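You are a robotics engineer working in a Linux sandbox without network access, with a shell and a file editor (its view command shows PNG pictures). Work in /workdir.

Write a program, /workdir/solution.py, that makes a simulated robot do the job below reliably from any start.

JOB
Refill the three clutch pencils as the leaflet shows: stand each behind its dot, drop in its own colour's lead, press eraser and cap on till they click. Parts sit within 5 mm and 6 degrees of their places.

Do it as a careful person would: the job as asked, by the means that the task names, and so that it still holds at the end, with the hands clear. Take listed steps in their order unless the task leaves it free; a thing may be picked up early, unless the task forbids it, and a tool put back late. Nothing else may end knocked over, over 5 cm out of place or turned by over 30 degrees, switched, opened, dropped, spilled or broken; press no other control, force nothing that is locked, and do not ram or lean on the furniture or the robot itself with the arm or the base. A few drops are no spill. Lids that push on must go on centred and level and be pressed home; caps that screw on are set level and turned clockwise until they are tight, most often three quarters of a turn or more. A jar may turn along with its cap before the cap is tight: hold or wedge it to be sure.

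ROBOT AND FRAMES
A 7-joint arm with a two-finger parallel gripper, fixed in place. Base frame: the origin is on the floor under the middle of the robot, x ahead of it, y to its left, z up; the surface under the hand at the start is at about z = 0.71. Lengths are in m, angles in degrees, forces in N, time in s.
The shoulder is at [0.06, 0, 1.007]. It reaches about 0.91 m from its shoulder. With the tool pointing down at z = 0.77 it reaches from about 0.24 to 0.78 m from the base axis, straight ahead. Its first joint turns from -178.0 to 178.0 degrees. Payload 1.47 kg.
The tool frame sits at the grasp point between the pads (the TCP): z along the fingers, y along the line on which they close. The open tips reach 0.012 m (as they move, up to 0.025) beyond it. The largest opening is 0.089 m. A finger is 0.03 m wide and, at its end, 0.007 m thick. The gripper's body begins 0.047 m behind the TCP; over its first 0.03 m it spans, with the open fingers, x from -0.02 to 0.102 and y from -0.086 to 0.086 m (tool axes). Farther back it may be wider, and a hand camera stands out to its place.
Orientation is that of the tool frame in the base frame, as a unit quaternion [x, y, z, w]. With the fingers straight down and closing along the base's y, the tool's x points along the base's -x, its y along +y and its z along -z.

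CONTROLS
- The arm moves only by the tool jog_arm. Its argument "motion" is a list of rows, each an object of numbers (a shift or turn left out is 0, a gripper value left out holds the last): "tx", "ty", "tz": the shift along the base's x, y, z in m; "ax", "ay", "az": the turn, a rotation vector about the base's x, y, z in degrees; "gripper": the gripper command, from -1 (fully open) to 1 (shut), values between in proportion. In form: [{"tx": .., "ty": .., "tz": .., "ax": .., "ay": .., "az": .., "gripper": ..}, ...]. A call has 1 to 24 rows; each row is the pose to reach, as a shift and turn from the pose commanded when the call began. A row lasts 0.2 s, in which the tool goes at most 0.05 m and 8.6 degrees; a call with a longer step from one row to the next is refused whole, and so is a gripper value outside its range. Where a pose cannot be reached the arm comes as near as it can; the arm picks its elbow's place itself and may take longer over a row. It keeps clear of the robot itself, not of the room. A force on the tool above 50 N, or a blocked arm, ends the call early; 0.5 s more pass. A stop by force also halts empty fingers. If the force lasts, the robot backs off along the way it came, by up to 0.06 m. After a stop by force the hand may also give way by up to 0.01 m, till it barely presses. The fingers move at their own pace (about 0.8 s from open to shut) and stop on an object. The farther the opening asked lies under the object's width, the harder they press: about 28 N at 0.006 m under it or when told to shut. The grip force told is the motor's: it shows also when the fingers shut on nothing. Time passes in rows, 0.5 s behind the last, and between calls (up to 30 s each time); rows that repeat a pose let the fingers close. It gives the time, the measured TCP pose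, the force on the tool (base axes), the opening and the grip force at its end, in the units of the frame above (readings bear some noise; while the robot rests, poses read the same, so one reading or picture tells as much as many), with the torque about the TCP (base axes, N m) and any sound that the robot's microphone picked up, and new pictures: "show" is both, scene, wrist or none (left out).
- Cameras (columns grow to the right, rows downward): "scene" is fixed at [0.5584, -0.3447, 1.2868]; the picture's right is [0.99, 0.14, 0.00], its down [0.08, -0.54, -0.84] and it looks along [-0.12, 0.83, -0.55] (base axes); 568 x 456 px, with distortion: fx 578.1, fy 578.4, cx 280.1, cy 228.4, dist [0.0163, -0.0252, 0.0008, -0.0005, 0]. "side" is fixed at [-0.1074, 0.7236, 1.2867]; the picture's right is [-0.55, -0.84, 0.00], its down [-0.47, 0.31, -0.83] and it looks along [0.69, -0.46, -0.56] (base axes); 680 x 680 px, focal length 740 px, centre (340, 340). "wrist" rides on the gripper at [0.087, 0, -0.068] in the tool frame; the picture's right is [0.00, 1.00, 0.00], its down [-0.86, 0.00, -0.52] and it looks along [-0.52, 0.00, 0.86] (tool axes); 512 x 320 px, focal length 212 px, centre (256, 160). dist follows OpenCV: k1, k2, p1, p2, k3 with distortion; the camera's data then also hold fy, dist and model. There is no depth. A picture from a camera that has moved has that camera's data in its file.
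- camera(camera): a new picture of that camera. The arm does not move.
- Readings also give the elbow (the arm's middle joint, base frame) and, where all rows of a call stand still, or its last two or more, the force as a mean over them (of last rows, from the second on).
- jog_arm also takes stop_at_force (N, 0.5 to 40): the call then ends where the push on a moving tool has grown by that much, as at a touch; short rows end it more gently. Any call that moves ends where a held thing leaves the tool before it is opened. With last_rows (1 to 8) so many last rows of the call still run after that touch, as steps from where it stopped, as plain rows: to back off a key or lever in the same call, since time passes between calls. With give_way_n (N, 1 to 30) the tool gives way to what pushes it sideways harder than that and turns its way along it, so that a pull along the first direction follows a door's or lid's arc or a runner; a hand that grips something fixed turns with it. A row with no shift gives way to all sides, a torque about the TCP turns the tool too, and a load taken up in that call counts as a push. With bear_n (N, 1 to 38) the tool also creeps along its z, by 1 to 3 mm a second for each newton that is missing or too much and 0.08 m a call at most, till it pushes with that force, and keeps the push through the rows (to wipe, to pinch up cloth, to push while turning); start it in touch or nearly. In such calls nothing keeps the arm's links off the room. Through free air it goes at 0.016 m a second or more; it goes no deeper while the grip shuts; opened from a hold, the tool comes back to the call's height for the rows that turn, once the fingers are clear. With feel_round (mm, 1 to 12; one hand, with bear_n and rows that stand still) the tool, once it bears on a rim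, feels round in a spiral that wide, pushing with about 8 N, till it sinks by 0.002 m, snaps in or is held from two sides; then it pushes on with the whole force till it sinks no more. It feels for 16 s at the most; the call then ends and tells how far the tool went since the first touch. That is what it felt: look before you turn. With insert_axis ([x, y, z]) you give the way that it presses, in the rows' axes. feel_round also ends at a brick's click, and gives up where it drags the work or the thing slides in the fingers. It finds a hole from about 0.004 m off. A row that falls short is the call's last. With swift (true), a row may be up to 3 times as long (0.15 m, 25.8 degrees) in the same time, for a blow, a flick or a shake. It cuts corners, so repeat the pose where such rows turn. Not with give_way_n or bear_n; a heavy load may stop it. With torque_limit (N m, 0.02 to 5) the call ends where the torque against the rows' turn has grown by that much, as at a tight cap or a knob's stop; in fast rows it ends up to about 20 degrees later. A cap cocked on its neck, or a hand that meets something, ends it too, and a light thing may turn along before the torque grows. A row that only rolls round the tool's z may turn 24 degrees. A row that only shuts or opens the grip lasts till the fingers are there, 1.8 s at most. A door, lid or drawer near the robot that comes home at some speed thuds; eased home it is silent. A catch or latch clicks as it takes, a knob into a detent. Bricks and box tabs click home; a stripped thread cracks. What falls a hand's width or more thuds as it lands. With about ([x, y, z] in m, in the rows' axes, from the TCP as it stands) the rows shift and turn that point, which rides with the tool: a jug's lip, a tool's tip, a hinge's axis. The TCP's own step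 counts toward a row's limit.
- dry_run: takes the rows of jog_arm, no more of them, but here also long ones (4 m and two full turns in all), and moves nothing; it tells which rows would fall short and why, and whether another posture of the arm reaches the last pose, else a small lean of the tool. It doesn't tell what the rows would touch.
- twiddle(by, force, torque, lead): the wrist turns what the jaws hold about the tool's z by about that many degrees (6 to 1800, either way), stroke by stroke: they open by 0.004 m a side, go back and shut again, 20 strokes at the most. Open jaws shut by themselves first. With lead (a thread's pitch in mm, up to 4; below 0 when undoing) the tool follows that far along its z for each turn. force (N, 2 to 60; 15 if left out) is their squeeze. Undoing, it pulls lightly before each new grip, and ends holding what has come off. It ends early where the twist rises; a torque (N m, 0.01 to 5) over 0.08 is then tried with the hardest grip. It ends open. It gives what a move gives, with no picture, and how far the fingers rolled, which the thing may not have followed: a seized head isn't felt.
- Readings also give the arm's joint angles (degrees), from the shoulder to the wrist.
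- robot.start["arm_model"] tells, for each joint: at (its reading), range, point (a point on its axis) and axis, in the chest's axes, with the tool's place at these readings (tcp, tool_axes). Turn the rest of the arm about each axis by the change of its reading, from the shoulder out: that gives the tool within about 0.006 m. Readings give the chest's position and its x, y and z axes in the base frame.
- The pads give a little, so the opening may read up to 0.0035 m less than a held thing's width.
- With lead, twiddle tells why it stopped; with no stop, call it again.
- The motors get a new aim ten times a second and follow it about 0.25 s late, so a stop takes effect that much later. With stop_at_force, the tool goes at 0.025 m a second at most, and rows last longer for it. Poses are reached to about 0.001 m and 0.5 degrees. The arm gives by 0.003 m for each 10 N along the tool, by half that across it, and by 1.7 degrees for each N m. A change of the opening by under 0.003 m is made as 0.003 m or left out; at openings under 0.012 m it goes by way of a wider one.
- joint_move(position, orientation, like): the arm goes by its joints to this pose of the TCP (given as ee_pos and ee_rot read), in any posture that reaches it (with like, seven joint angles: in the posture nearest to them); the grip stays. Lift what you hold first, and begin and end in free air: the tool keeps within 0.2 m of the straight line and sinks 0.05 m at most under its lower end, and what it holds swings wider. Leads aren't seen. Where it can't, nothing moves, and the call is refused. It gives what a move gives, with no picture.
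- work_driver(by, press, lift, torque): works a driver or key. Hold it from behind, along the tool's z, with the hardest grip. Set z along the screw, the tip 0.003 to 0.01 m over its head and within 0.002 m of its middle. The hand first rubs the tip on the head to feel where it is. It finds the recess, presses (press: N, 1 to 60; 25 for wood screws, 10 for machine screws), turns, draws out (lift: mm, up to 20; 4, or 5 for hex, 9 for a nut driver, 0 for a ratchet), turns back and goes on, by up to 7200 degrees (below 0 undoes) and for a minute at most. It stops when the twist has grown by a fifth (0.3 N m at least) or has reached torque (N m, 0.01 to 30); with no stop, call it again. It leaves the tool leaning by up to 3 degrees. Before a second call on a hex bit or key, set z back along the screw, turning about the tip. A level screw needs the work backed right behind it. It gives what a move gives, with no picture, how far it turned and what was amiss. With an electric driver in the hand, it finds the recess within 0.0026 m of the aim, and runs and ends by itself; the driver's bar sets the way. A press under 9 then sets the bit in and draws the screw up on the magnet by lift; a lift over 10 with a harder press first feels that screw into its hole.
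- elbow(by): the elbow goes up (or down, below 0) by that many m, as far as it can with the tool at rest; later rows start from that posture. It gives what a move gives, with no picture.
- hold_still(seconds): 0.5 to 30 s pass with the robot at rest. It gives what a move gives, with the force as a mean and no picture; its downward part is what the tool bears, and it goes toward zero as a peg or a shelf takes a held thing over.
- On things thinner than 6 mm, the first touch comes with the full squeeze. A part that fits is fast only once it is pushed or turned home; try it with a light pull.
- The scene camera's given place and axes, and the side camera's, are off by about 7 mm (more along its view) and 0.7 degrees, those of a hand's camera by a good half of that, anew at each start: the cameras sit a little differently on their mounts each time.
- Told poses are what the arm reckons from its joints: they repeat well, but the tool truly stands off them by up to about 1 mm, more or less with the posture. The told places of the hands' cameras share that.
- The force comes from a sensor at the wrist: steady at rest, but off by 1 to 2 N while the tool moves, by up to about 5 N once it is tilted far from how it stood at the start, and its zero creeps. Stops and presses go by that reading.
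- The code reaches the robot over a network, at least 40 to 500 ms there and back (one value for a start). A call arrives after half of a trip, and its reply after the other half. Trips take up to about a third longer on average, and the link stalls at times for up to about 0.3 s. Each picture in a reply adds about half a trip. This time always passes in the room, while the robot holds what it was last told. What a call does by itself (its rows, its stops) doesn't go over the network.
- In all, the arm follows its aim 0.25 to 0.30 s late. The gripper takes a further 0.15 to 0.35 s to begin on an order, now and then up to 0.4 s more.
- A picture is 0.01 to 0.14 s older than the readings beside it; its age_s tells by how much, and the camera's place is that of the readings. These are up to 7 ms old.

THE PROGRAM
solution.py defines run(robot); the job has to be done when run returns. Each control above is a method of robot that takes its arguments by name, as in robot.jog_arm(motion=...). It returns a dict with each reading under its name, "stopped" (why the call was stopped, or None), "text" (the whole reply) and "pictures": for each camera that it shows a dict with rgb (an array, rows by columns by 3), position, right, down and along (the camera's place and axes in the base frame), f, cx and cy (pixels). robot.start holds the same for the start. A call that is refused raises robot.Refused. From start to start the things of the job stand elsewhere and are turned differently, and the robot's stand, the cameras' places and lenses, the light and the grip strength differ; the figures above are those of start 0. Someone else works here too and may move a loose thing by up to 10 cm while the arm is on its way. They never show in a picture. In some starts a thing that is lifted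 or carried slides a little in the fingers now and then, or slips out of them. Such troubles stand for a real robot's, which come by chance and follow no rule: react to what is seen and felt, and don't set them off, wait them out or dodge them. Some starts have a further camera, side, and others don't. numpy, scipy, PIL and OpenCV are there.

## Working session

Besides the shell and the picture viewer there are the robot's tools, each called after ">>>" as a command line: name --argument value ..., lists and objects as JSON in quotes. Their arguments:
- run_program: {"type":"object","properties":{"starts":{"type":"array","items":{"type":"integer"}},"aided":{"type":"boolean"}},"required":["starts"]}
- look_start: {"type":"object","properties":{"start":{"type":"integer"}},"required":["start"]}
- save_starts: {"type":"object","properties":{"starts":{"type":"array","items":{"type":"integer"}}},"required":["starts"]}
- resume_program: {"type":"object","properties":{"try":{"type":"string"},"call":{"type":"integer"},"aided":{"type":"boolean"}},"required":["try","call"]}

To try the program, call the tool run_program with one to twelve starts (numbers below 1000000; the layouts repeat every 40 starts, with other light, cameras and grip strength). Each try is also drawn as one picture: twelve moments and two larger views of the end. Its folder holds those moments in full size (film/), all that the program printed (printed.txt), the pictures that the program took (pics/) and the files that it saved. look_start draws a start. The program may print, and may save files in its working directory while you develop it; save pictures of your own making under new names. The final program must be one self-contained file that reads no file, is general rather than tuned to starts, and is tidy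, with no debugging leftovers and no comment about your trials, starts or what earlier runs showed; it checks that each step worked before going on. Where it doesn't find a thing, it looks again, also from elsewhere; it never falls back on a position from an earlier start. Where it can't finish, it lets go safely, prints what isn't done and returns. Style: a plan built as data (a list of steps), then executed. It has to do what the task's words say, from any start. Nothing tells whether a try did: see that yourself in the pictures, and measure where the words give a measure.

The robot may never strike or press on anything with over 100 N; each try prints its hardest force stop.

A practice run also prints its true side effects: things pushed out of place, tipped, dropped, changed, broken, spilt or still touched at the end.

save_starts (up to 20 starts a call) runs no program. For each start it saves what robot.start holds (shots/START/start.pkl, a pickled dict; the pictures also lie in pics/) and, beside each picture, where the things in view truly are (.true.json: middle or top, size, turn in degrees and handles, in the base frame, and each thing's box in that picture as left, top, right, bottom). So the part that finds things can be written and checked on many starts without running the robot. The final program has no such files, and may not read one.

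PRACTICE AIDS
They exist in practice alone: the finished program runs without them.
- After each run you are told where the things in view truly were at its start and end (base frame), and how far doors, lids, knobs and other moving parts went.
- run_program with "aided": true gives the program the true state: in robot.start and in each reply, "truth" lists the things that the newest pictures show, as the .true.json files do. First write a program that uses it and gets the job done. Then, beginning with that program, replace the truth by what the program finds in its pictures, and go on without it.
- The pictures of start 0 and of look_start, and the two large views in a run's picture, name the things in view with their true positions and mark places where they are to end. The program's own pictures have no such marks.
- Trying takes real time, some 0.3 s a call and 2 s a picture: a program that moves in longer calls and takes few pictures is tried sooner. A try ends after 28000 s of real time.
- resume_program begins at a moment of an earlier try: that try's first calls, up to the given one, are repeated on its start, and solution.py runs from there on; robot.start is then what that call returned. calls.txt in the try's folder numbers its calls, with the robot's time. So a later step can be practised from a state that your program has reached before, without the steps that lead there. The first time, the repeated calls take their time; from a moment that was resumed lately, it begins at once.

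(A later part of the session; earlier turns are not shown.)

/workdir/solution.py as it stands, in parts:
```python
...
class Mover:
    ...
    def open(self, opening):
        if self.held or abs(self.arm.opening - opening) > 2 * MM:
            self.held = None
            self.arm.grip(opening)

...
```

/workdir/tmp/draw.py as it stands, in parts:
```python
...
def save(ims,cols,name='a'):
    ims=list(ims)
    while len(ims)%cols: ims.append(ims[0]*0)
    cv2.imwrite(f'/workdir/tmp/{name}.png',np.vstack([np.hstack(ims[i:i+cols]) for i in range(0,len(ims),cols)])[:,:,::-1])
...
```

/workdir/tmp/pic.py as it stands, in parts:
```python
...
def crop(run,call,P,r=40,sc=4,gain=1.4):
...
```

View /workdir/tmp/m164.png

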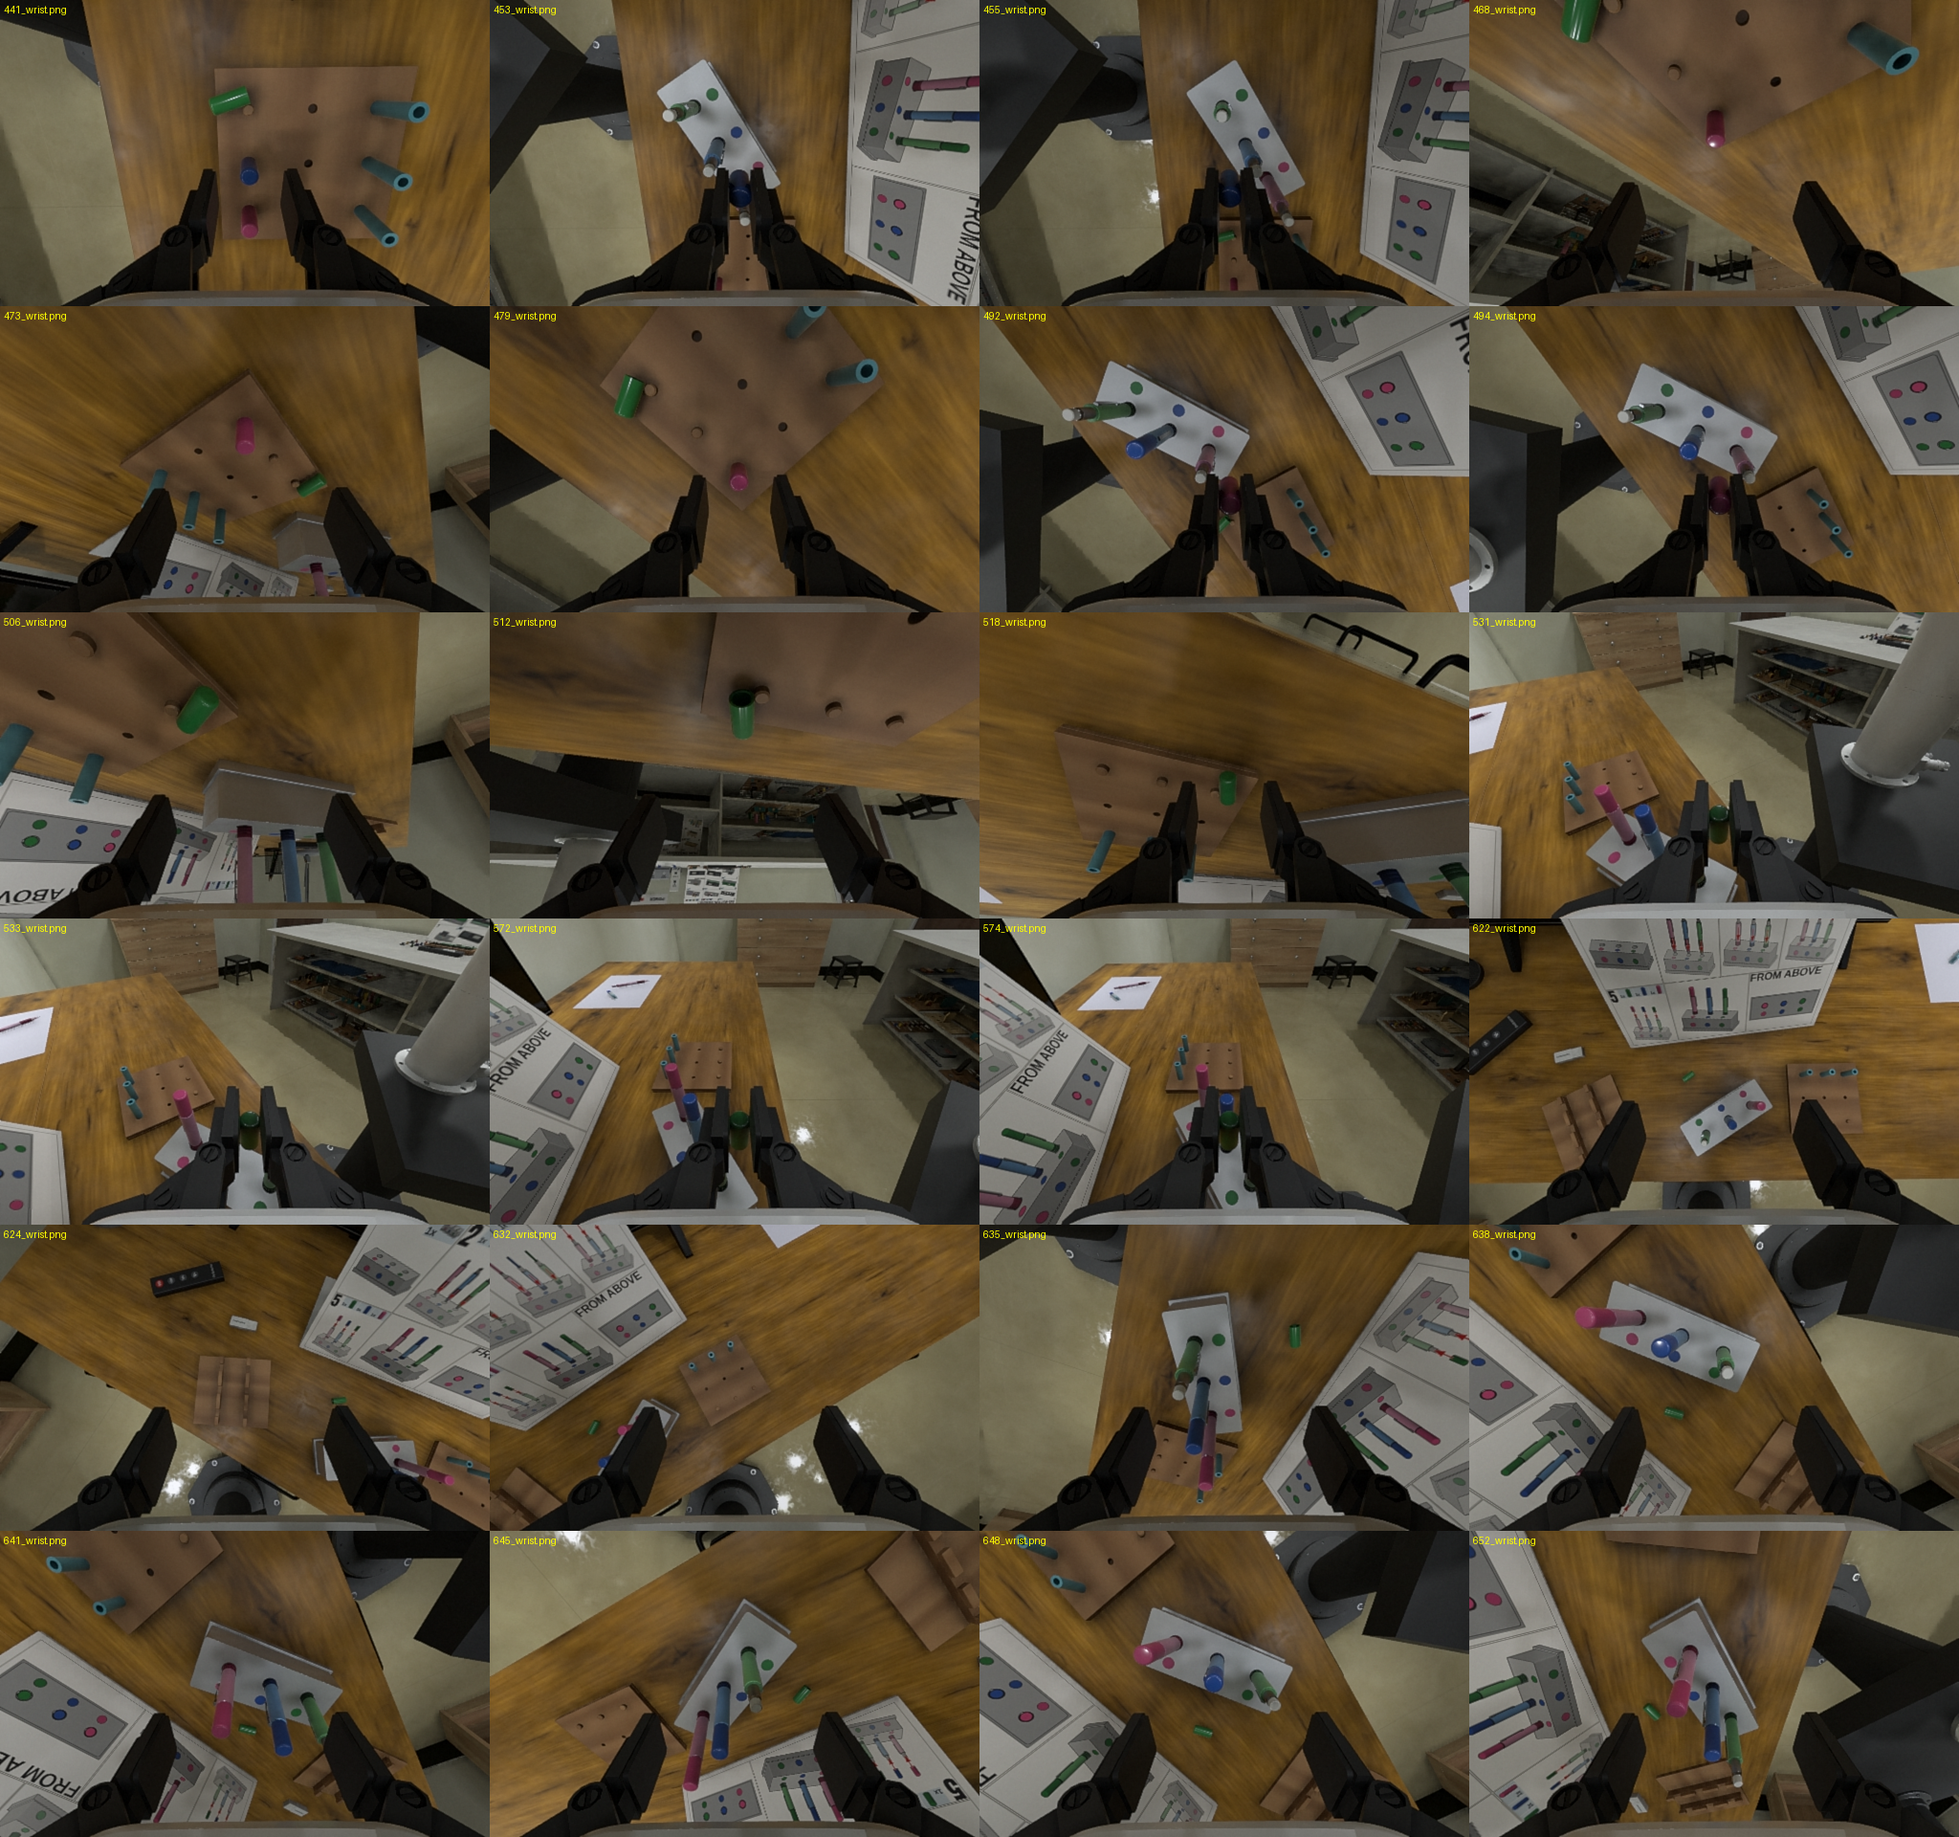

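```bash
cd /workdir && python3 - <<'E'
from PIL import Image, ImageDraw
import glob,os
names=['506','512','518','531','533','572','574','656','661','667','678','681','693','695','732','738']
W=Image.new('RGB',(4*480,4*400))
for i,n in enumerate(names):
    im=Image.open(f'runs/035_start164/pics/{n}_wrist.png').convert('RGB')
    if n in('531','533','572','574','678','681','693','695'): im=im.crop((196,160,316,260)).resize((480,400),Image.LANCZOS).point(lambda v:min(255,v*2))
    else: im=im.crop((112,0,400,240)).resize((480,400),Image.LANCZOS)
    ImageDraw.Draw(im).text((4,4),n,fill='yellow')
    W.paste(im,((i%4)*480,(i//4)*400))
W.save('tmp/m164b.png')
E
sed -n 330,1060p solution.py
```

```text
        return self.pose.rot[:, 2]

    @property
    def middle(self):
        return self.at(LENGTH.get(self.kind, 0.0) / 2)

    @property
    def top(self):
        return self.at(LENGTH[self.kind])

    @property
    def lying(self):
        return abs(self.axis[2]) < 0.6

    def at(self, height):
        return self.pose.pos + height * self.axis

    def posed(self, pose):
        return Thing(self.kind, self.colour, pose)

    def reversed(self):
        return self.posed(Pose(self.top, self.pose.rot * [-1, 1, -1]))

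    def distance(self, points, within=0.03):
        """How near the points come to the thing, as far as that is less than `within`."""
        local = self.pose.to_local(points)
        for axis, (low, high) in enumerate(self.bounds.T):
            local = local[(local[:, axis] > low - within) & (local[:, axis] < high + within)]
        return min(piece.distance(local).min(initial=within) for piece in self.pieces) if len(local) else within

    def hides(self, eye, points, margin=0.0):
        eye, points = self.pose.to_local(eye), self.pose.to_local(points)
        return np.any([piece.entry(eye, points - eye, margin) < 1 for piece in self.pieces], 0)


# --------------------------------------------------------------------------- the arm

class Trouble(Exception):
    """Something didn't go as planned."""


def tool_pose(reply):
    return Pose(np.array(reply["ee_pos"]), Rotation.from_quat(reply["ee_rot"]).as_matrix())


class Arm:
    """The robot's controls, and its newest readings."""

    ROWS = 24

    def __init__(self, robot):
        self.robot, self.clicks = robot, 0
        self.note(robot.start)

    def note(self, reply):
        self.pose, self.joints = tool_pose(reply), np.array(reply["joint angles"])
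        self.opening = reply["opening"]
        self.clicks += any(sound in str(reply.get("heard")) for sound in ("snap", "click"))
        if "left the tool" in str(reply.get("stopped")):
            self.note(self.robot.hold_still(seconds=1.0))
        return reply

    def jog(self, rows, **options):
        try:
            return self.note(self.robot.jog_arm(motion=rows, **options))
        except self.robot.Refused as refusal:
            raise Trouble(f"the robot refused a move: {refusal}") from refusal

    def follow(self, poses, stop_at_force=None):
        """Goes through the poses, one to a row; tells whether something stopped the tool."""
        options = {} if stop_at_force is None else {"stop_at_force": stop_at_force}
        for first in range(0, len(poses), self.ROWS):
            steps = [np.r_[pose.pos - self.pose.pos, turn_vector(pose.rot @ self.pose.rot.T)].tolist()
                     for pose in poses[first:first + self.ROWS]]
            rows = [dict(zip(("tx", "ty", "tz", "ax", "ay", "az"), step)) for step in steps]
            if self.jog(rows, **options)["stopped"]:
                return True
        return False

    def move(self, pose, step=0.03, stop_at_force=None):
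        """Goes straight to the pose in rows of that length; tells whether something stopped the tool."""
        shift, spin = pose.pos - self.pose.pos, turn_vector(pose.rot @ self.pose.rot.T)
        count = max(math.ceil(length(shift) / step), math.ceil(length(spin) / 7.0), 1)
        return self.follow([Pose(self.pose.pos + share * shift, turn_by(share * spin) @ self.pose.rot)
                            for share in np.arange(1, count + 1) / count], stop_at_force)

    def swing(self, pose, posture):
        """A move by the joints; tells whether the robot took it on."""
        try:
            self.note(self.robot.joint_move(position=pose.pos.tolist(), like=posture.tolist(),
                                            orientation=Rotation.from_matrix(pose.rot).as_quat().tolist()))
        except self.robot.Refused:
            return False
        return True

    def grip(self, opening):
        self.jog([{"gripper": float(np.clip(1 - 2 * opening / WIDE_OPEN, -1, 1))}])

    def picture(self):
        return self.jog([{"tz": 0.0}], show="wrist")["pictures"]["wrist"]["rgb"]


# --------------------------------------------------------------------------- pictures

# Each paint's hue and its spread in degrees, and the saturations at which it begins to count and counts fully.
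HUES = {"pink": (340, 20, 0.12, 0.30), "blue": (218, 20, 0.10, 0.28), "green": (118, 42, 0.14, 0.32),
        "teal": (180, 24, 0.10, 0.25), "wood": (30, 16, 0.25, 0.45)}


def ramp(value, low, high):
    return np.clip((value - low) / (high - low), 0.0, 1.0)


def sample(image, pixels):
    """The image's values between its pixels."""
    flat = np.asarray(pixels, np.float32).reshape(-1, 2)
    values = cv2.remap(image, flat[:, None, 0], flat[:, None, 1], cv2.INTER_LINEAR, borderMode=cv2.BORDER_REPLICATE)
    return values.reshape(pixels.shape[:-1] + image.shape[2:])


class Camera:
    """The hand's camera: its lens, its pose in the tool frame and its colour cast."""

    def __init__(self, start):
        picture = start["pictures"]["wrist"]
        told = Pose(np.array(picture["position"]), np.column_stack([picture[k] for k in ("right", "down", "along")]))
        self.mount = self.told_mount = tool_pose(start).seeing(told)
        self.focal, self.centre = picture["f"], np.array([picture["cx"], picture["cy"]]) - 0.5
        self.size = picture["rgb"].shape[1::-1]
        pixels = np.stack(np.meshgrid(*map(np.arange, self.size)), -1)
        self.rays = np.dstack([(pixels - self.centre) / self.focal, np.ones(pixels.shape[:2])])
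        self.gains = np.array([0.96, 0.985, 1.06])

    def pixels(self, local):
        return local[..., :2] / np.maximum(local[..., 2:], 1e-3) * self.focal + self.centre


class View:
    """A picture, with the pose and the opening that the hand had, and the part that it held (in the tool frame)."""

    def __init__(self, camera, raw, tool, opening, held=None):
        self.camera, self.raw, self.tool, self.opening = camera, raw, tool, opening
        self.load = [held.posed(tool.carrying(held.pose))] if held else []
        self.rgb = (raw * camera.gains).astype(np.float32)
        self.maps, self.layers = {}, {}

    def from_tool(self):
        """The same picture, for fitting things in the tool frame."""
        return View(self.camera, self.raw, Pose(np.zeros(3), np.eye(3)), self.opening)

    @property
    def pose(self):
        return self.tool.carrying(self.camera.mount)

    def project(self, points):
        return self.camera.pixels(self.pose.to_local(points))

    @cached_property
    def hsv(self):
        hue, saturation, value = cv2.split(cv2.cvtColor(cv2.GaussianBlur(self.rgb, (0, 0), 0.6), cv2.COLOR_RGB2HSV))
        return hue, saturation * value / (value + 6), value

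    @cached_property
    def tones(self):
        """For edges of metal, and of things in shadow, which may be lighter or darker than what is behind them."""
        return 0.6 * np.log(cv2.GaussianBlur(self.rgb, (0, 0), 0.6) + 15)

    def shade(self, name):
        """How much each pixel looks like the named colour, from 0 to 1."""
        if name not in self.maps:
            hue, saturation, value = self.hsv
            if name in HUES:
                middle, spread, low, high = HUES[name]
                shade = ramp(np.abs(wrap(hue - middle)), 1.4 * spread, 0.7 * spread) * ramp(saturation, low, high)
            elif name == "paint":
                shade = np.max([self.shade(colour) for colour in COLOURS], 0)
            elif name == "other":
                shade = 1 - self.shade("wood")
            elif name == "brown":
                table = hue[(self.shade("wood") > 0.9) & (saturation > 0.58)]
                shade = self.shade("wood") * ramp((np.median(table) if table.size else 35) - hue, 2, 10)
            elif name == "dark":
                shade = ramp(value / cv2.blur(value, (41, 41)), 0.85, 0.45) * ramp(saturation, 0.55, 0.35)
            else:
                shade = ramp(self.rgb[..., 2] / np.maximum(value, 0.5 * cv2.blur(value, (41, 41)) + 5), 0.5, 1.0)
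                shade = shade * ramp(saturation, 0.5, 0.3)
            self.maps[name] = shade.astype(np.float32)
        return self.maps[name]

    def patches(self, pieces, pose, margin=0.0):
        """Windows of the picture round the pieces, and the depths at which their pixels meet them."""
        eye = pose.seeing(self.pose)
        for piece in pieces:
            corners = eye.to_local(piece.corners)
            pixels = self.camera.pixels(corners)
            pad = 2 + 2 * margin * self.camera.focal / max(corners[:, 2].min(), 0.02)
            low, high = np.clip([pixels.min(0) - pad, pixels.max(0) + pad], 0, self.camera.size).astype(int)
            window = np.s_[low[1]:high[1], low[0]:high[0]]
            if corners[:, 2].max() > 0 and np.all(high > low):
                yield window, piece.entry(eye.pos, self.camera.rays[window] @ eye.rot.T, margin).astype(np.float32)

    def render(self, patches):
        depth = np.full(self.raw.shape[:2], np.inf, np.float32)
        for window, patch in patches:
            np.minimum(depth[window], patch, out=depth[window])
        return depth

    def depth(self, things):
        """The depth at which each pixel meets the hand, its load or one of the things."""
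        shapes = [("hand", hand_pieces(round(self.opening, 3))[:8], self.tool, 0.0)]
        shapes += [(thing, thing.pieces, thing.pose, 0.0 if thing.kind in FIXTURES else 1.5 * MM)
                   for thing in things + self.load]
        for key, pieces, pose, margin in shapes:
            known = self.layers.get(key)
            if known is None or known[0] is not pose or known[1] is not self.camera.mount:
                self.layers[key] = pose, self.camera.mount, list(self.patches(pieces, pose, margin))
        return self.render(patch for key, *_ in shapes for patch in self.layers[key][2])

    def sees(self, points, depth):
        """Which points lie in the picture with nothing in front of them."""
        local = self.pose.to_local(points)
        pixels = np.rint(self.camera.pixels(local)).astype(int)
        inside = np.all((pixels >= 3) & (pixels < np.array(self.camera.size) - 3), -1) & (local[..., 2] > 0.03)
        pixels[~inside] = 0
        return inside & (local[..., 2] < depth[pixels[..., 1], pixels[..., 0]] + 2 * MM)


# --------------------------------------------------------------------------- fitting shapes to pictures

@dataclass
class Slack:
    """How far a pose may be off: shifts in mm and turns in degrees, along and about some axes."""
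    shifts: tuple
    turns: tuple
    axes: np.ndarray = field(default_factory=lambda: np.eye(3))

    def apply(self, pose, pivot, amounts):
        spin = turn_by(self.axes @ (amounts[3:6] * self.turns))
        return Pose(pivot + spin @ (pose.pos - pivot) + self.axes @ (amounts[:3] * self.shifts) * MM, spin @ pose.rot)


ON_TABLE = Slack((8, 8, 0.5), (0.05, 0.05, 4))
LOOSE = Slack((5, 5, 0.5), (2.5, 2.5, 15))
NUDGED = Slack((2.5, 2.5, 0.3), (1, 1, 5))
SEATED = Slack((1, 1, 0.7), (2, 2, 0))
STANDING = Slack((0.7, 0.7, 0.5), (2, 2, 0))


@dataclass
class Edges:
    """Points on a thing's outline in a view, and where the picture has the edge along the normal of each."""
    view: View
    points: np.ndarray
    normals: np.ndarray
    places: np.ndarray
    weights: np.ndarray

    def misses(self, pose, camera_pose):
        pixels = self.view.camera.pixels(camera_pose.to_local(pose.to_world(self.points)))
        return np.sum(pixels * self.normals, 1) - self.places


def outline(view, thing, piece, depth):
    """The points of a piece's outline that show in the view, and their outward normals in the picture."""
    eye = thing.pose.seeing(view.pose)
    corners = eye.to_local(piece.corners)
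    pixels = view.camera.pixels(corners)
    first = cv2.convexHull(pixels.astype(np.float32), returnPoints=False)[:, 0]
    second = np.roll(first, -1)
    sides = pixels[second] - pixels[first]
    ends = np.r_[0, np.cumsum(np.linalg.norm(sides, axis=1))]
    if corners[:, 2].min() < 0.02 or ends[-1] < 6:
        return np.empty((0, 3)), np.empty((0, 2))
    runs = np.arange(0.3, ends[-1], max(1.5, ends[-1] / 160))
    side, share = np.divmod(np.interp(runs, ends, np.arange(len(ends))), 1)
    side = side.astype(int)
    points = piece.corners[first[side]] * (1 - share[:, None]) + piece.corners[second[side]] * share[:, None]
    normals = unit(sides[side, ::-1] * [1, -1])
    shown = view.sees(thing.pose.to_world(points), depth)
    rays = points - eye.pos
    beside = rays + np.c_[normals, np.zeros(len(side))] @ eye.rot.T * corners[:, 2].mean() * 1.5 / view.camera.focal
    for other in thing.pieces:
        if other is not piece:
            shown &= other.entry(eye.pos, rays) > 0.995
            if other.colour == piece.colour:
                shown &= np.isinf(other.entry(eye.pos, beside))
    return points[shown], normals[shown]


def edge_offsets(view, colour, pixels, normals, reach):
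    """How far outward of the pixels the colour ends, and how clearly."""
    steps = np.arange(-reach - 2, reach + 2.1, 0.5)
    image = view.tones if colour in ("any", "bore") else view.shade(colour)
    shade = sample(image, pixels[:, None] + steps[:, None] * normals[:, None])
    drop = np.lib.stride_tricks.sliding_window_view(shade, 9, 1) @ np.array([1, 1, 1, 1, 0, -1, -1, -1, -1]) / 4
    if image is view.tones:
        drop = np.abs(drop).max(-1) if colour == "any" else -drop.min(-1)
    best = np.argmax(drop * (1 - 0.5 * (steps[4:-4] / reach) ** 2), 1)
    offsets, clearness = steps[4:-4][best], drop[np.arange(len(best)), best]
    steps = np.arange(-3, 3.1, 0.5)
    rgb = sample(view.rgb, pixels[:, None] + (offsets[:, None] + steps)[..., None] * normals[:, None])
    ends = np.stack([rgb[:, 1:3].mean(1), rgb[:, -3:-1].mean(1)], 1)
    tie = 0.03 * np.sum(ends.mean(1) ** 2, 1)[:, None, None] + 1
    mix = np.linalg.solve(ends @ ends.transpose(0, 2, 1) + tie + 0.1 * np.eye(2), ends @ rgb.transpose(0, 2, 1) + tie)
    inside = np.clip(mix[:, 0] / np.maximum(mix.sum(1), 0.2), 0, 1)[:, 3:-3]
    return offsets + 0.5 * np.sum(inside - 0.5, 1), ramp(clearness, 0.08, 0.4)


def find_edges(view, thing, others, reach):
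    depth, found = view.depth(others), [(np.empty((0, 3)), np.empty((0, 2)), np.empty(0), np.empty(0))]
    for piece in thing.pieces:
        points, normals = outline(view, thing, piece, depth) if piece.colour else found[0][:2]
        if len(points):
            pixels = view.project(thing.pose.to_world(points))
            offsets, weights = edge_offsets(view, piece.colour, pixels, normals, reach)
            found.append((points, normals, np.sum(pixels * normals, 1) + offsets, weights))
    return Edges(view, *map(np.concatenate, zip(*found)))


def solve(misses, weights, amounts, tolerance):
    """Robust least squares; the amounts are in units of how large they are expected to be."""
    for share in (4, 2, 1, 1):
        miss = misses(amounts)
        slopes = np.array([misses(amounts + step) - miss for step in 1e-4 * np.eye(len(amounts))]) / 1e-4
< truncated lines 325-460 >
...2 / self.cell), -1, -1)
        return found


def calibrate(camera, views, stand):
    """Sets the camera's mount and colour cast by views of the stand; gives the stand and the typical miss in pixels."""
    edges = []
    for view in views:
        search = Search([view], [], stand.pose.pos, 0.13)
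        _, near = search.find("stand", None, [Pose(UP * stand.pose.pos, stand.pose.rot)])[0]
        near, share = fit(near, [view], [], Slack((5, 5, 5), (1, 1, 3)))
        if share > 0.5 and length(near.pose.pos - stand.pose.pos) < 0.03:
            edges.append(find_edges(view, near, [], 2))
    on_mount, on_table = Slack((6, 6, 6), (0.6, 0.6, 0.6)), Slack((10, 10, 3), (0.02, 0.02, 2))

    def poses(amounts):
        return (on_mount.apply(camera.told_mount, camera.told_mount.pos, amounts[:6]),
                on_table.apply(stand.pose, stand.pose.pos, amounts[6:]))

    def misses(amounts):
        mount, pose = poses(amounts)
        return np.concatenate([e.misses(pose, e.view.tool.carrying(mount)) for e in edges]) + 0.1 * amounts[12]

    if len(edges) < 4:
        return stand, math.inf
    weights, amounts = np.concatenate([e.weights for e in edges]), np.zeros(13)
    for tolerance in (3, 0.6):
        amounts = solve(misses, weights, amounts, tolerance)
    camera.mount, pose = poses(amounts)
    bare = pose.to_world(np.array(list(product((-70, -25, 25, 70), (-15, 20), [56]))) * MM)
    grey = np.median([sample(e.view.rgb, e.view.project(bare)) for e in edges], (0, 1))
    camera.gains = camera.gains * grey.mean() / grey
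    return stand.posed(pose), float(np.median(np.abs(misses(amounts))))


# --------------------------------------------------------------------------- the things on the table

TABLE = 0.71
WORK_AREA = np.array([0.45, 0.35, TABLE]), 0.6
MAP_CELL = 4 * MM


def lying_pose(kind, middle, yaw):
    return Pose(middle - heading(yaw) * LENGTH[kind] / 2, np.column_stack([heading(yaw + 90), UP, heading(yaw)]))


def map_cells(points):
    return ((points - WORK_AREA[0] + WORK_AREA[1])[:, :2] / MAP_CELL).astype(np.int32)


def nearest_views(views, point, others, count=4):
    seeing = [view for view in views if view.sees(point[None], view.depth(others))[0]]
    return sorted(seeing or views, key=lambda view: length(view.pose.pos - point))[:count]


def lightness(view, points):
    return np.median(sample(view.hsv[2], view.project(points)))


def hollowness(view, cap):
    """Above 0 where the end at the cap's origin looks open: dark in the light that the paint absorbs, and rimmed."""
    out = unit(np.cross(cap.axis, np.cross(view.pose.pos - cap.middle, cap.axis)))

    def colour(heights, angles, radii):
        points = [cap.at(h * MM) + turn(cap.axis, a) @ out * r * MM for h, a, r in product(heights, angles, radii)]
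        return np.median(sample(view.rgb, view.project(np.array(points))), 0) + 2

    sides, absorbed = (75, 90, 105, 255, 270, 285), 1 if cap.colour == "pink" else 0
    dark = colour([0], range(0, 360, 30), (2, 3.5)) / colour((7, 12, 16, 21), (-30, -10, 10, 30), [7])
    rimmed = colour([0], sides, (2.5, 3.5)).sum() / colour([0], sides, [5.5]).sum()
    return math.log(0.2 / (dark[absorbed] * rimmed ** 2))


def right_way(thing, views, others):
    """Above 0 where a pencil's dark grip or a cap's mouth is at the end that its pose says, else below 0."""
    verdict = 0.0
    for way, sign in ((thing, 1), (thing.reversed(), -1)):
        if thing.kind == "pencil":
            grip, barrel = (pencil.pose.to_world(np.outer((0.03, 0.04, 0.05), UP)) for pencil in (way, way.reversed()))
            signs = [lightness(view, barrel) / (lightness(view, grip) + 1) - 1
                     for view in views if view.sees(np.vstack([grip, barrel]), view.depth(others)).all()]
        elif thing.kind == "cap":
            signs = [0.35 * hollowness(view, way) for view in views
                     if 0.4 < unit(way.middle - view.pose.pos) @ way.axis < 0.93
                     and view.sees(np.array([way.at(0), way.middle + UP * RADIUS["cap"]]), view.depth(others)).all()]
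        else:
            signs = []
        verdict += sign * np.clip(np.median(signs), -0.5, 0.5) if signs else 0.0
    return verdict


class Scene:
    """Where the things are, as the pictures have shown."""

    def __init__(self):
        self.things, self.table = [], TABLE
        self.dots, self.fitted, self.margins = [], [], np.ones((1, 1))

    def get(self, kind, colour=None):
        return next((thing for thing in self.things if (thing.kind, thing.colour) == (kind, colour)), None)

    def loose(self, kind, colour):
        return [thing for thing in self.without(*self.fitted) if (thing.kind, thing.colour) == (kind, colour)]

    def without(self, *things):
        return [thing for thing in self.things if thing not in things]

    def forget(self, *things):
        self.things = self.without(*things)

    def support(self, point):
        """The fixture whose plate is under the point, or None."""
        for thing in filter(None, map(self.get, ("stand", "rack", "rest"))):
            if np.all(np.abs(thing.pose.to_local(point)[:2]) < thing.pieces[0].corners.max(0)[:2]):
                return thing
        return None

    def ground(self, point):
        """The height of the table or plate under the point."""
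        under = self.support(point)
        return under.pose.pos[2] + under.pieces[0].corners[:, 2].max() if under else self.table

    def laid_down(self, part):
        """The part as it lies once it has been let go just over the table."""
        middle = np.r_[part.middle[:2], self.table + RADIUS[part.kind]]
        return part.posed(lying_pose(part.kind, middle, bearing(part.axis)))

    def find_fixture(self, kind, views):
        others = [thing for thing in self.things if thing.kind in FIXTURES and thing.kind != kind]
        poses = [Pose(UP * self.table, turn(UP, yaw)) for yaw in range(0, 360, 4)]
        score, thing = Search(views, others, *WORK_AREA, 3 * MM).find(kind, None, poses)[0]
        thing, share = fit(thing, views, others, ON_TABLE)
        if score < 0.3 or share < 0.25:
            return False
        self.things = self.without(self.get(kind)) + [thing]
        return True

    def on_stand(self, hole, row=HOLE_ROW):
        return self.get("stand").pose.to_world(np.array([50 * (hole - 1), row, 56]) * MM)

    def read_dots(self, views):
        """Sets the colour of the dot in front of each hole; tells whether all three are plain to see."""
        dots = np.array([self.on_stand(hole, DOT_ROW) for hole in range(3)])
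        seen = {colour: np.median([sample(view.shade(colour), view.project(dots)) for view in views], 0)
                for colour in COLOURS}
        self.dots = max(permutations(COLOURS), key=lambda order: sum(seen[c][hole] for hole, c in enumerate(order)))
        return all(seen[colour][hole] > 0.3 for hole, colour in enumerate(self.dots))

    def add_rest(self):
        """The rest is under the pencils that lie well above the table."""
        pencils = [thing for thing in self.things if thing.kind == "pencil" and thing.middle[2] > self.table + 0.02]
        if pencils:
            nose = -unit(sum(pencil.axis * np.sign(pencil.axis @ pencils[0].axis) for pencil in pencils))
            middle = np.mean([pencil.at(66 * MM) for pencil in pencils], 0)
            self.things.append(Thing("rest", None, Pose(np.r_[middle[:2], self.table], turn(UP, bearing(nose)))))

    def map_table(self, views):
        """Notes how far each point of the table is from its edge and from things that aren't of the job."""
        search = Search(views, self.things, *WORK_AREA, MAP_CELL)
        known = cv2.medianBlur((search.plane("wood", self.table) > 0.3).astype(np.uint8), 3)
        for thing in self.things:
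            foot = cv2.convexHull(map_cells(thing.pose.to_world(thing.corners)))
            cv2.polylines(cv2.fillConvexPoly(known, foot, 1), [foot], True, 1, 6)
        self.margins = cv2.distanceTransform(known, cv2.DIST_L2, 5) * MAP_CELL

    def margin(self, points):
        """The least distance from the table's edge and from unknown things of those points that are low over it."""
        cells = np.clip(map_cells(points[points[:, 2] < self.table + 0.1]), 0, len(self.margins) - 1)
        return float(self.margins[cells[:, 1], cells[:, 0]].min(initial=1.0))

    def resting_poses(self, kind):
        """The ways in which a loose part may rest: the height of the ground under it, and its poses."""
        def lying(level):
            step = {"pencil": 6, "lead": 4}.get(kind, 20)
            return [lying_pose(kind, UP * (level + RADIUS[kind]), yaw) for yaw in range(0, 180, step)]

        table, rack, rest, stand = self.table + np.array([0, 11, 8, 56]) * MM
        ways = [(level, lying(level)) for level in (table, rack, rest, stand)]
        if kind == "pencil":
            return [(rest, lying(table + 21 * MM))] + ways if self.get("rest") else [(table, lying(table + 21 * MM))]
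        upright = [(level, [Pose(UP * level, np.eye(3))]) for level in (table, rack)]
        if kind == "eraser":
            return ways[:3] + upright[:1] + [(table, [Pose(UP * (table + LENGTH[kind]), turn((0, 1, 0), 180))])]
        return ways + upright

    def bears(self, thing, level):
        """Whether the ground under the thing is at that level."""
        return any(abs(self.ground(thing.middle + 3 * MM * heading(a)) - level) < 3 * MM for a in range(0, 360, 60))

    def balances(self, part):
        """Whether it is an eraser that stands on the bare table; pictures hardly tell on which end."""
        return part.kind == "eraser" and not part.lying and not self.support(part.middle)

    def racked(self, kind, colour):
        """A part of the kind in each of the rack's places for it."""
        y, z = {"lead": (50, 11), "eraser": (0, 5), "cap": (-50, 11)}[kind]
        return [Thing(kind, colour, Pose(self.get("rack").pose.to_world(np.array([x, y, z]) * MM), np.eye(3)))
                for x in (-45, 0, 45)]

    def places(self, kind, colour, views, others, middle, reach, cell, count):
        """The likeliest places of a loose part, best first, each with the best guesses of how it rests there."""
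        search = Search(views, others, middle, reach, cell, ("leaflet", "stand") if kind == "eraser" else ("leaflet",))
        found, places, tabletop = [], [], kind != "eraser" or search.near_wood(self.table + 0.03)
        for level, poses in self.resting_poses(kind):
            found += [(score, thing) for score, thing in search.find(kind, colour, poses, count, tabletop)
                      if score > 0.25 and self.bears(thing, level)]
        if kind != "pencil":
            near = [thing for thing in self.racked(kind, colour) if length((thing.middle - middle)[:2]) < reach]
            found += [(1.0, thing) for thing in near if likeness(thing, views, others) > 0.25]
        for _, thing in sorted(found, key=lambda pair: -pair[0]):
            place = next((p for p in places if length(p[0].middle - thing.middle) < 3 * MM + LENGTH[kind] / 2), None)
            if place:
                place.append(thing)
            else:
                places.append([thing])
        return [place[:5] for place in places[:count]]

    def judge(self, guesses, views, others, likely_axis=(0, 0, 0)):
        """The merit and fitted pose of the best guess, either way round; one that is sunk in a solid has no merit."""
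        results = []
        for guess in guesses:
            for way in (guess, guess.reversed()) if guess.lying or guess.kind == "cap" else (guess,):
                way, merit = match(way, views, others, LOOSE)
                merit *= all(other.distance(way.pose.to_world(way.corners)) > -1.5 * MM
                             for other in others if other.kind in ("stand", "leaflet", "pencil"))
                rare = way.axis[2] < -0.6 or self.balances(way)
                sense = right_way(way, views, others) + 0.2 * (way.axis @ likely_axis - rare)
                results.append((merit + 0.3 * sense, merit, way))
        return max(results, key=lambda result: result[0])[1:]

    def find_loose(self, kind, colour, views, count=1):
        """Adds up to that many parts of the kind that the views show."""
        places = self.places(kind, colour, views, self.things, *WORK_AREA, 2 * MM, 3 * count)
        judged = [self.judge(place, nearest_views(views, place[0].middle, self.things), self.things)
                  for place in places]
        self.things += [thing for merit, thing in sorted(judged, key=lambda pair: -pair[0])[:count] if merit > 0.4]

    def find_parts(self, kind, colour, views):
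        """Adds the loose parts of the kind and colour that the views show; of erasers, the doubtful ones too."""
        if kind == "lead":
            tubes = self.racked(kind, colour)
            near = nearest_views(views, tubes[1].top, self.things)
            lead, share = max((fit(tube, near, self.things, SEATED) for tube in tubes), key=lambda pair: pair[1])
            if share > 0.35:
                return self.things.append(lead)
        return self.find_loose(kind, colour, views, 4 if kind == "eraser" else 1)

    def examine(self, thing, views, likely_axis):
        """Sets the pose of a loose part by close views; tells whether it is still there."""
        others, reach = self.without(thing), LENGTH[thing.kind] / 2 + 0.03
        places = self.places(thing.kind, thing.colour, views, others, thing.middle, reach, MM, 2)
        merit, near = self.judge([thing] + [guess for place in places for guess in place], views, others, likely_axis)
        there = merit > 0.45 or merit > 0.25 and shows_bare(near, views, others, 0.4)
        if there:
            thing.pose = near.pose
        return there


# --------------------------------------------------------------------------- planning

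BERTH = {"leaflet": 1.5 * MM, "backdrop": 12 * MM, "stand": 1.5 * MM, "rack": 0.3 * MM, "rest": 1.5 * MM,
         "pencil": 2 * MM, "lead": 3 * MM, "eraser": 0.5 * MM, "cap": 0.5 * MM}
# How much of each part may stay free below the fingertips, in mm, the best first.
FREE_END = {"pencil": (57, 52, 64, 75), "lead": (58, 50, 68), "eraser": (8.5,), "cap": (11.5, 8.5)}
# Where else along its length it may be held, in mm.
SPARE_GRIP = {"pencil": (63, 35, 90, 20, 108), "lead": (48, 25, 70, 8, 87),
              "eraser": (12.5, 7.5, 3), "cap": (14, 5, 22)}
# How far from the middle of the pads it may then sit, in mm; and the hand's leans and its tilts away from the arm.
SPARE_EDGES = (0, -6, 6, -9, 9, -11, 11, -12.5, 12.5, -14, 14, -15, 15, -16, 16)
SPARE_SLANTS = [(0, 4), (0, 8), (0, 12)] + [(lean, 0) for lean in (0, 5, -5, 9, -9, 12, -12, 25, -25, 40)]
# The leans of the hand for taking a lying and a standing part, and what each costs.
LYING_LEANS = {45: 0.0, 37: 0.2, 55: 0.4, 30: 0.5, 26: 1.0, 65: 1.2, 18: 2.0,
```

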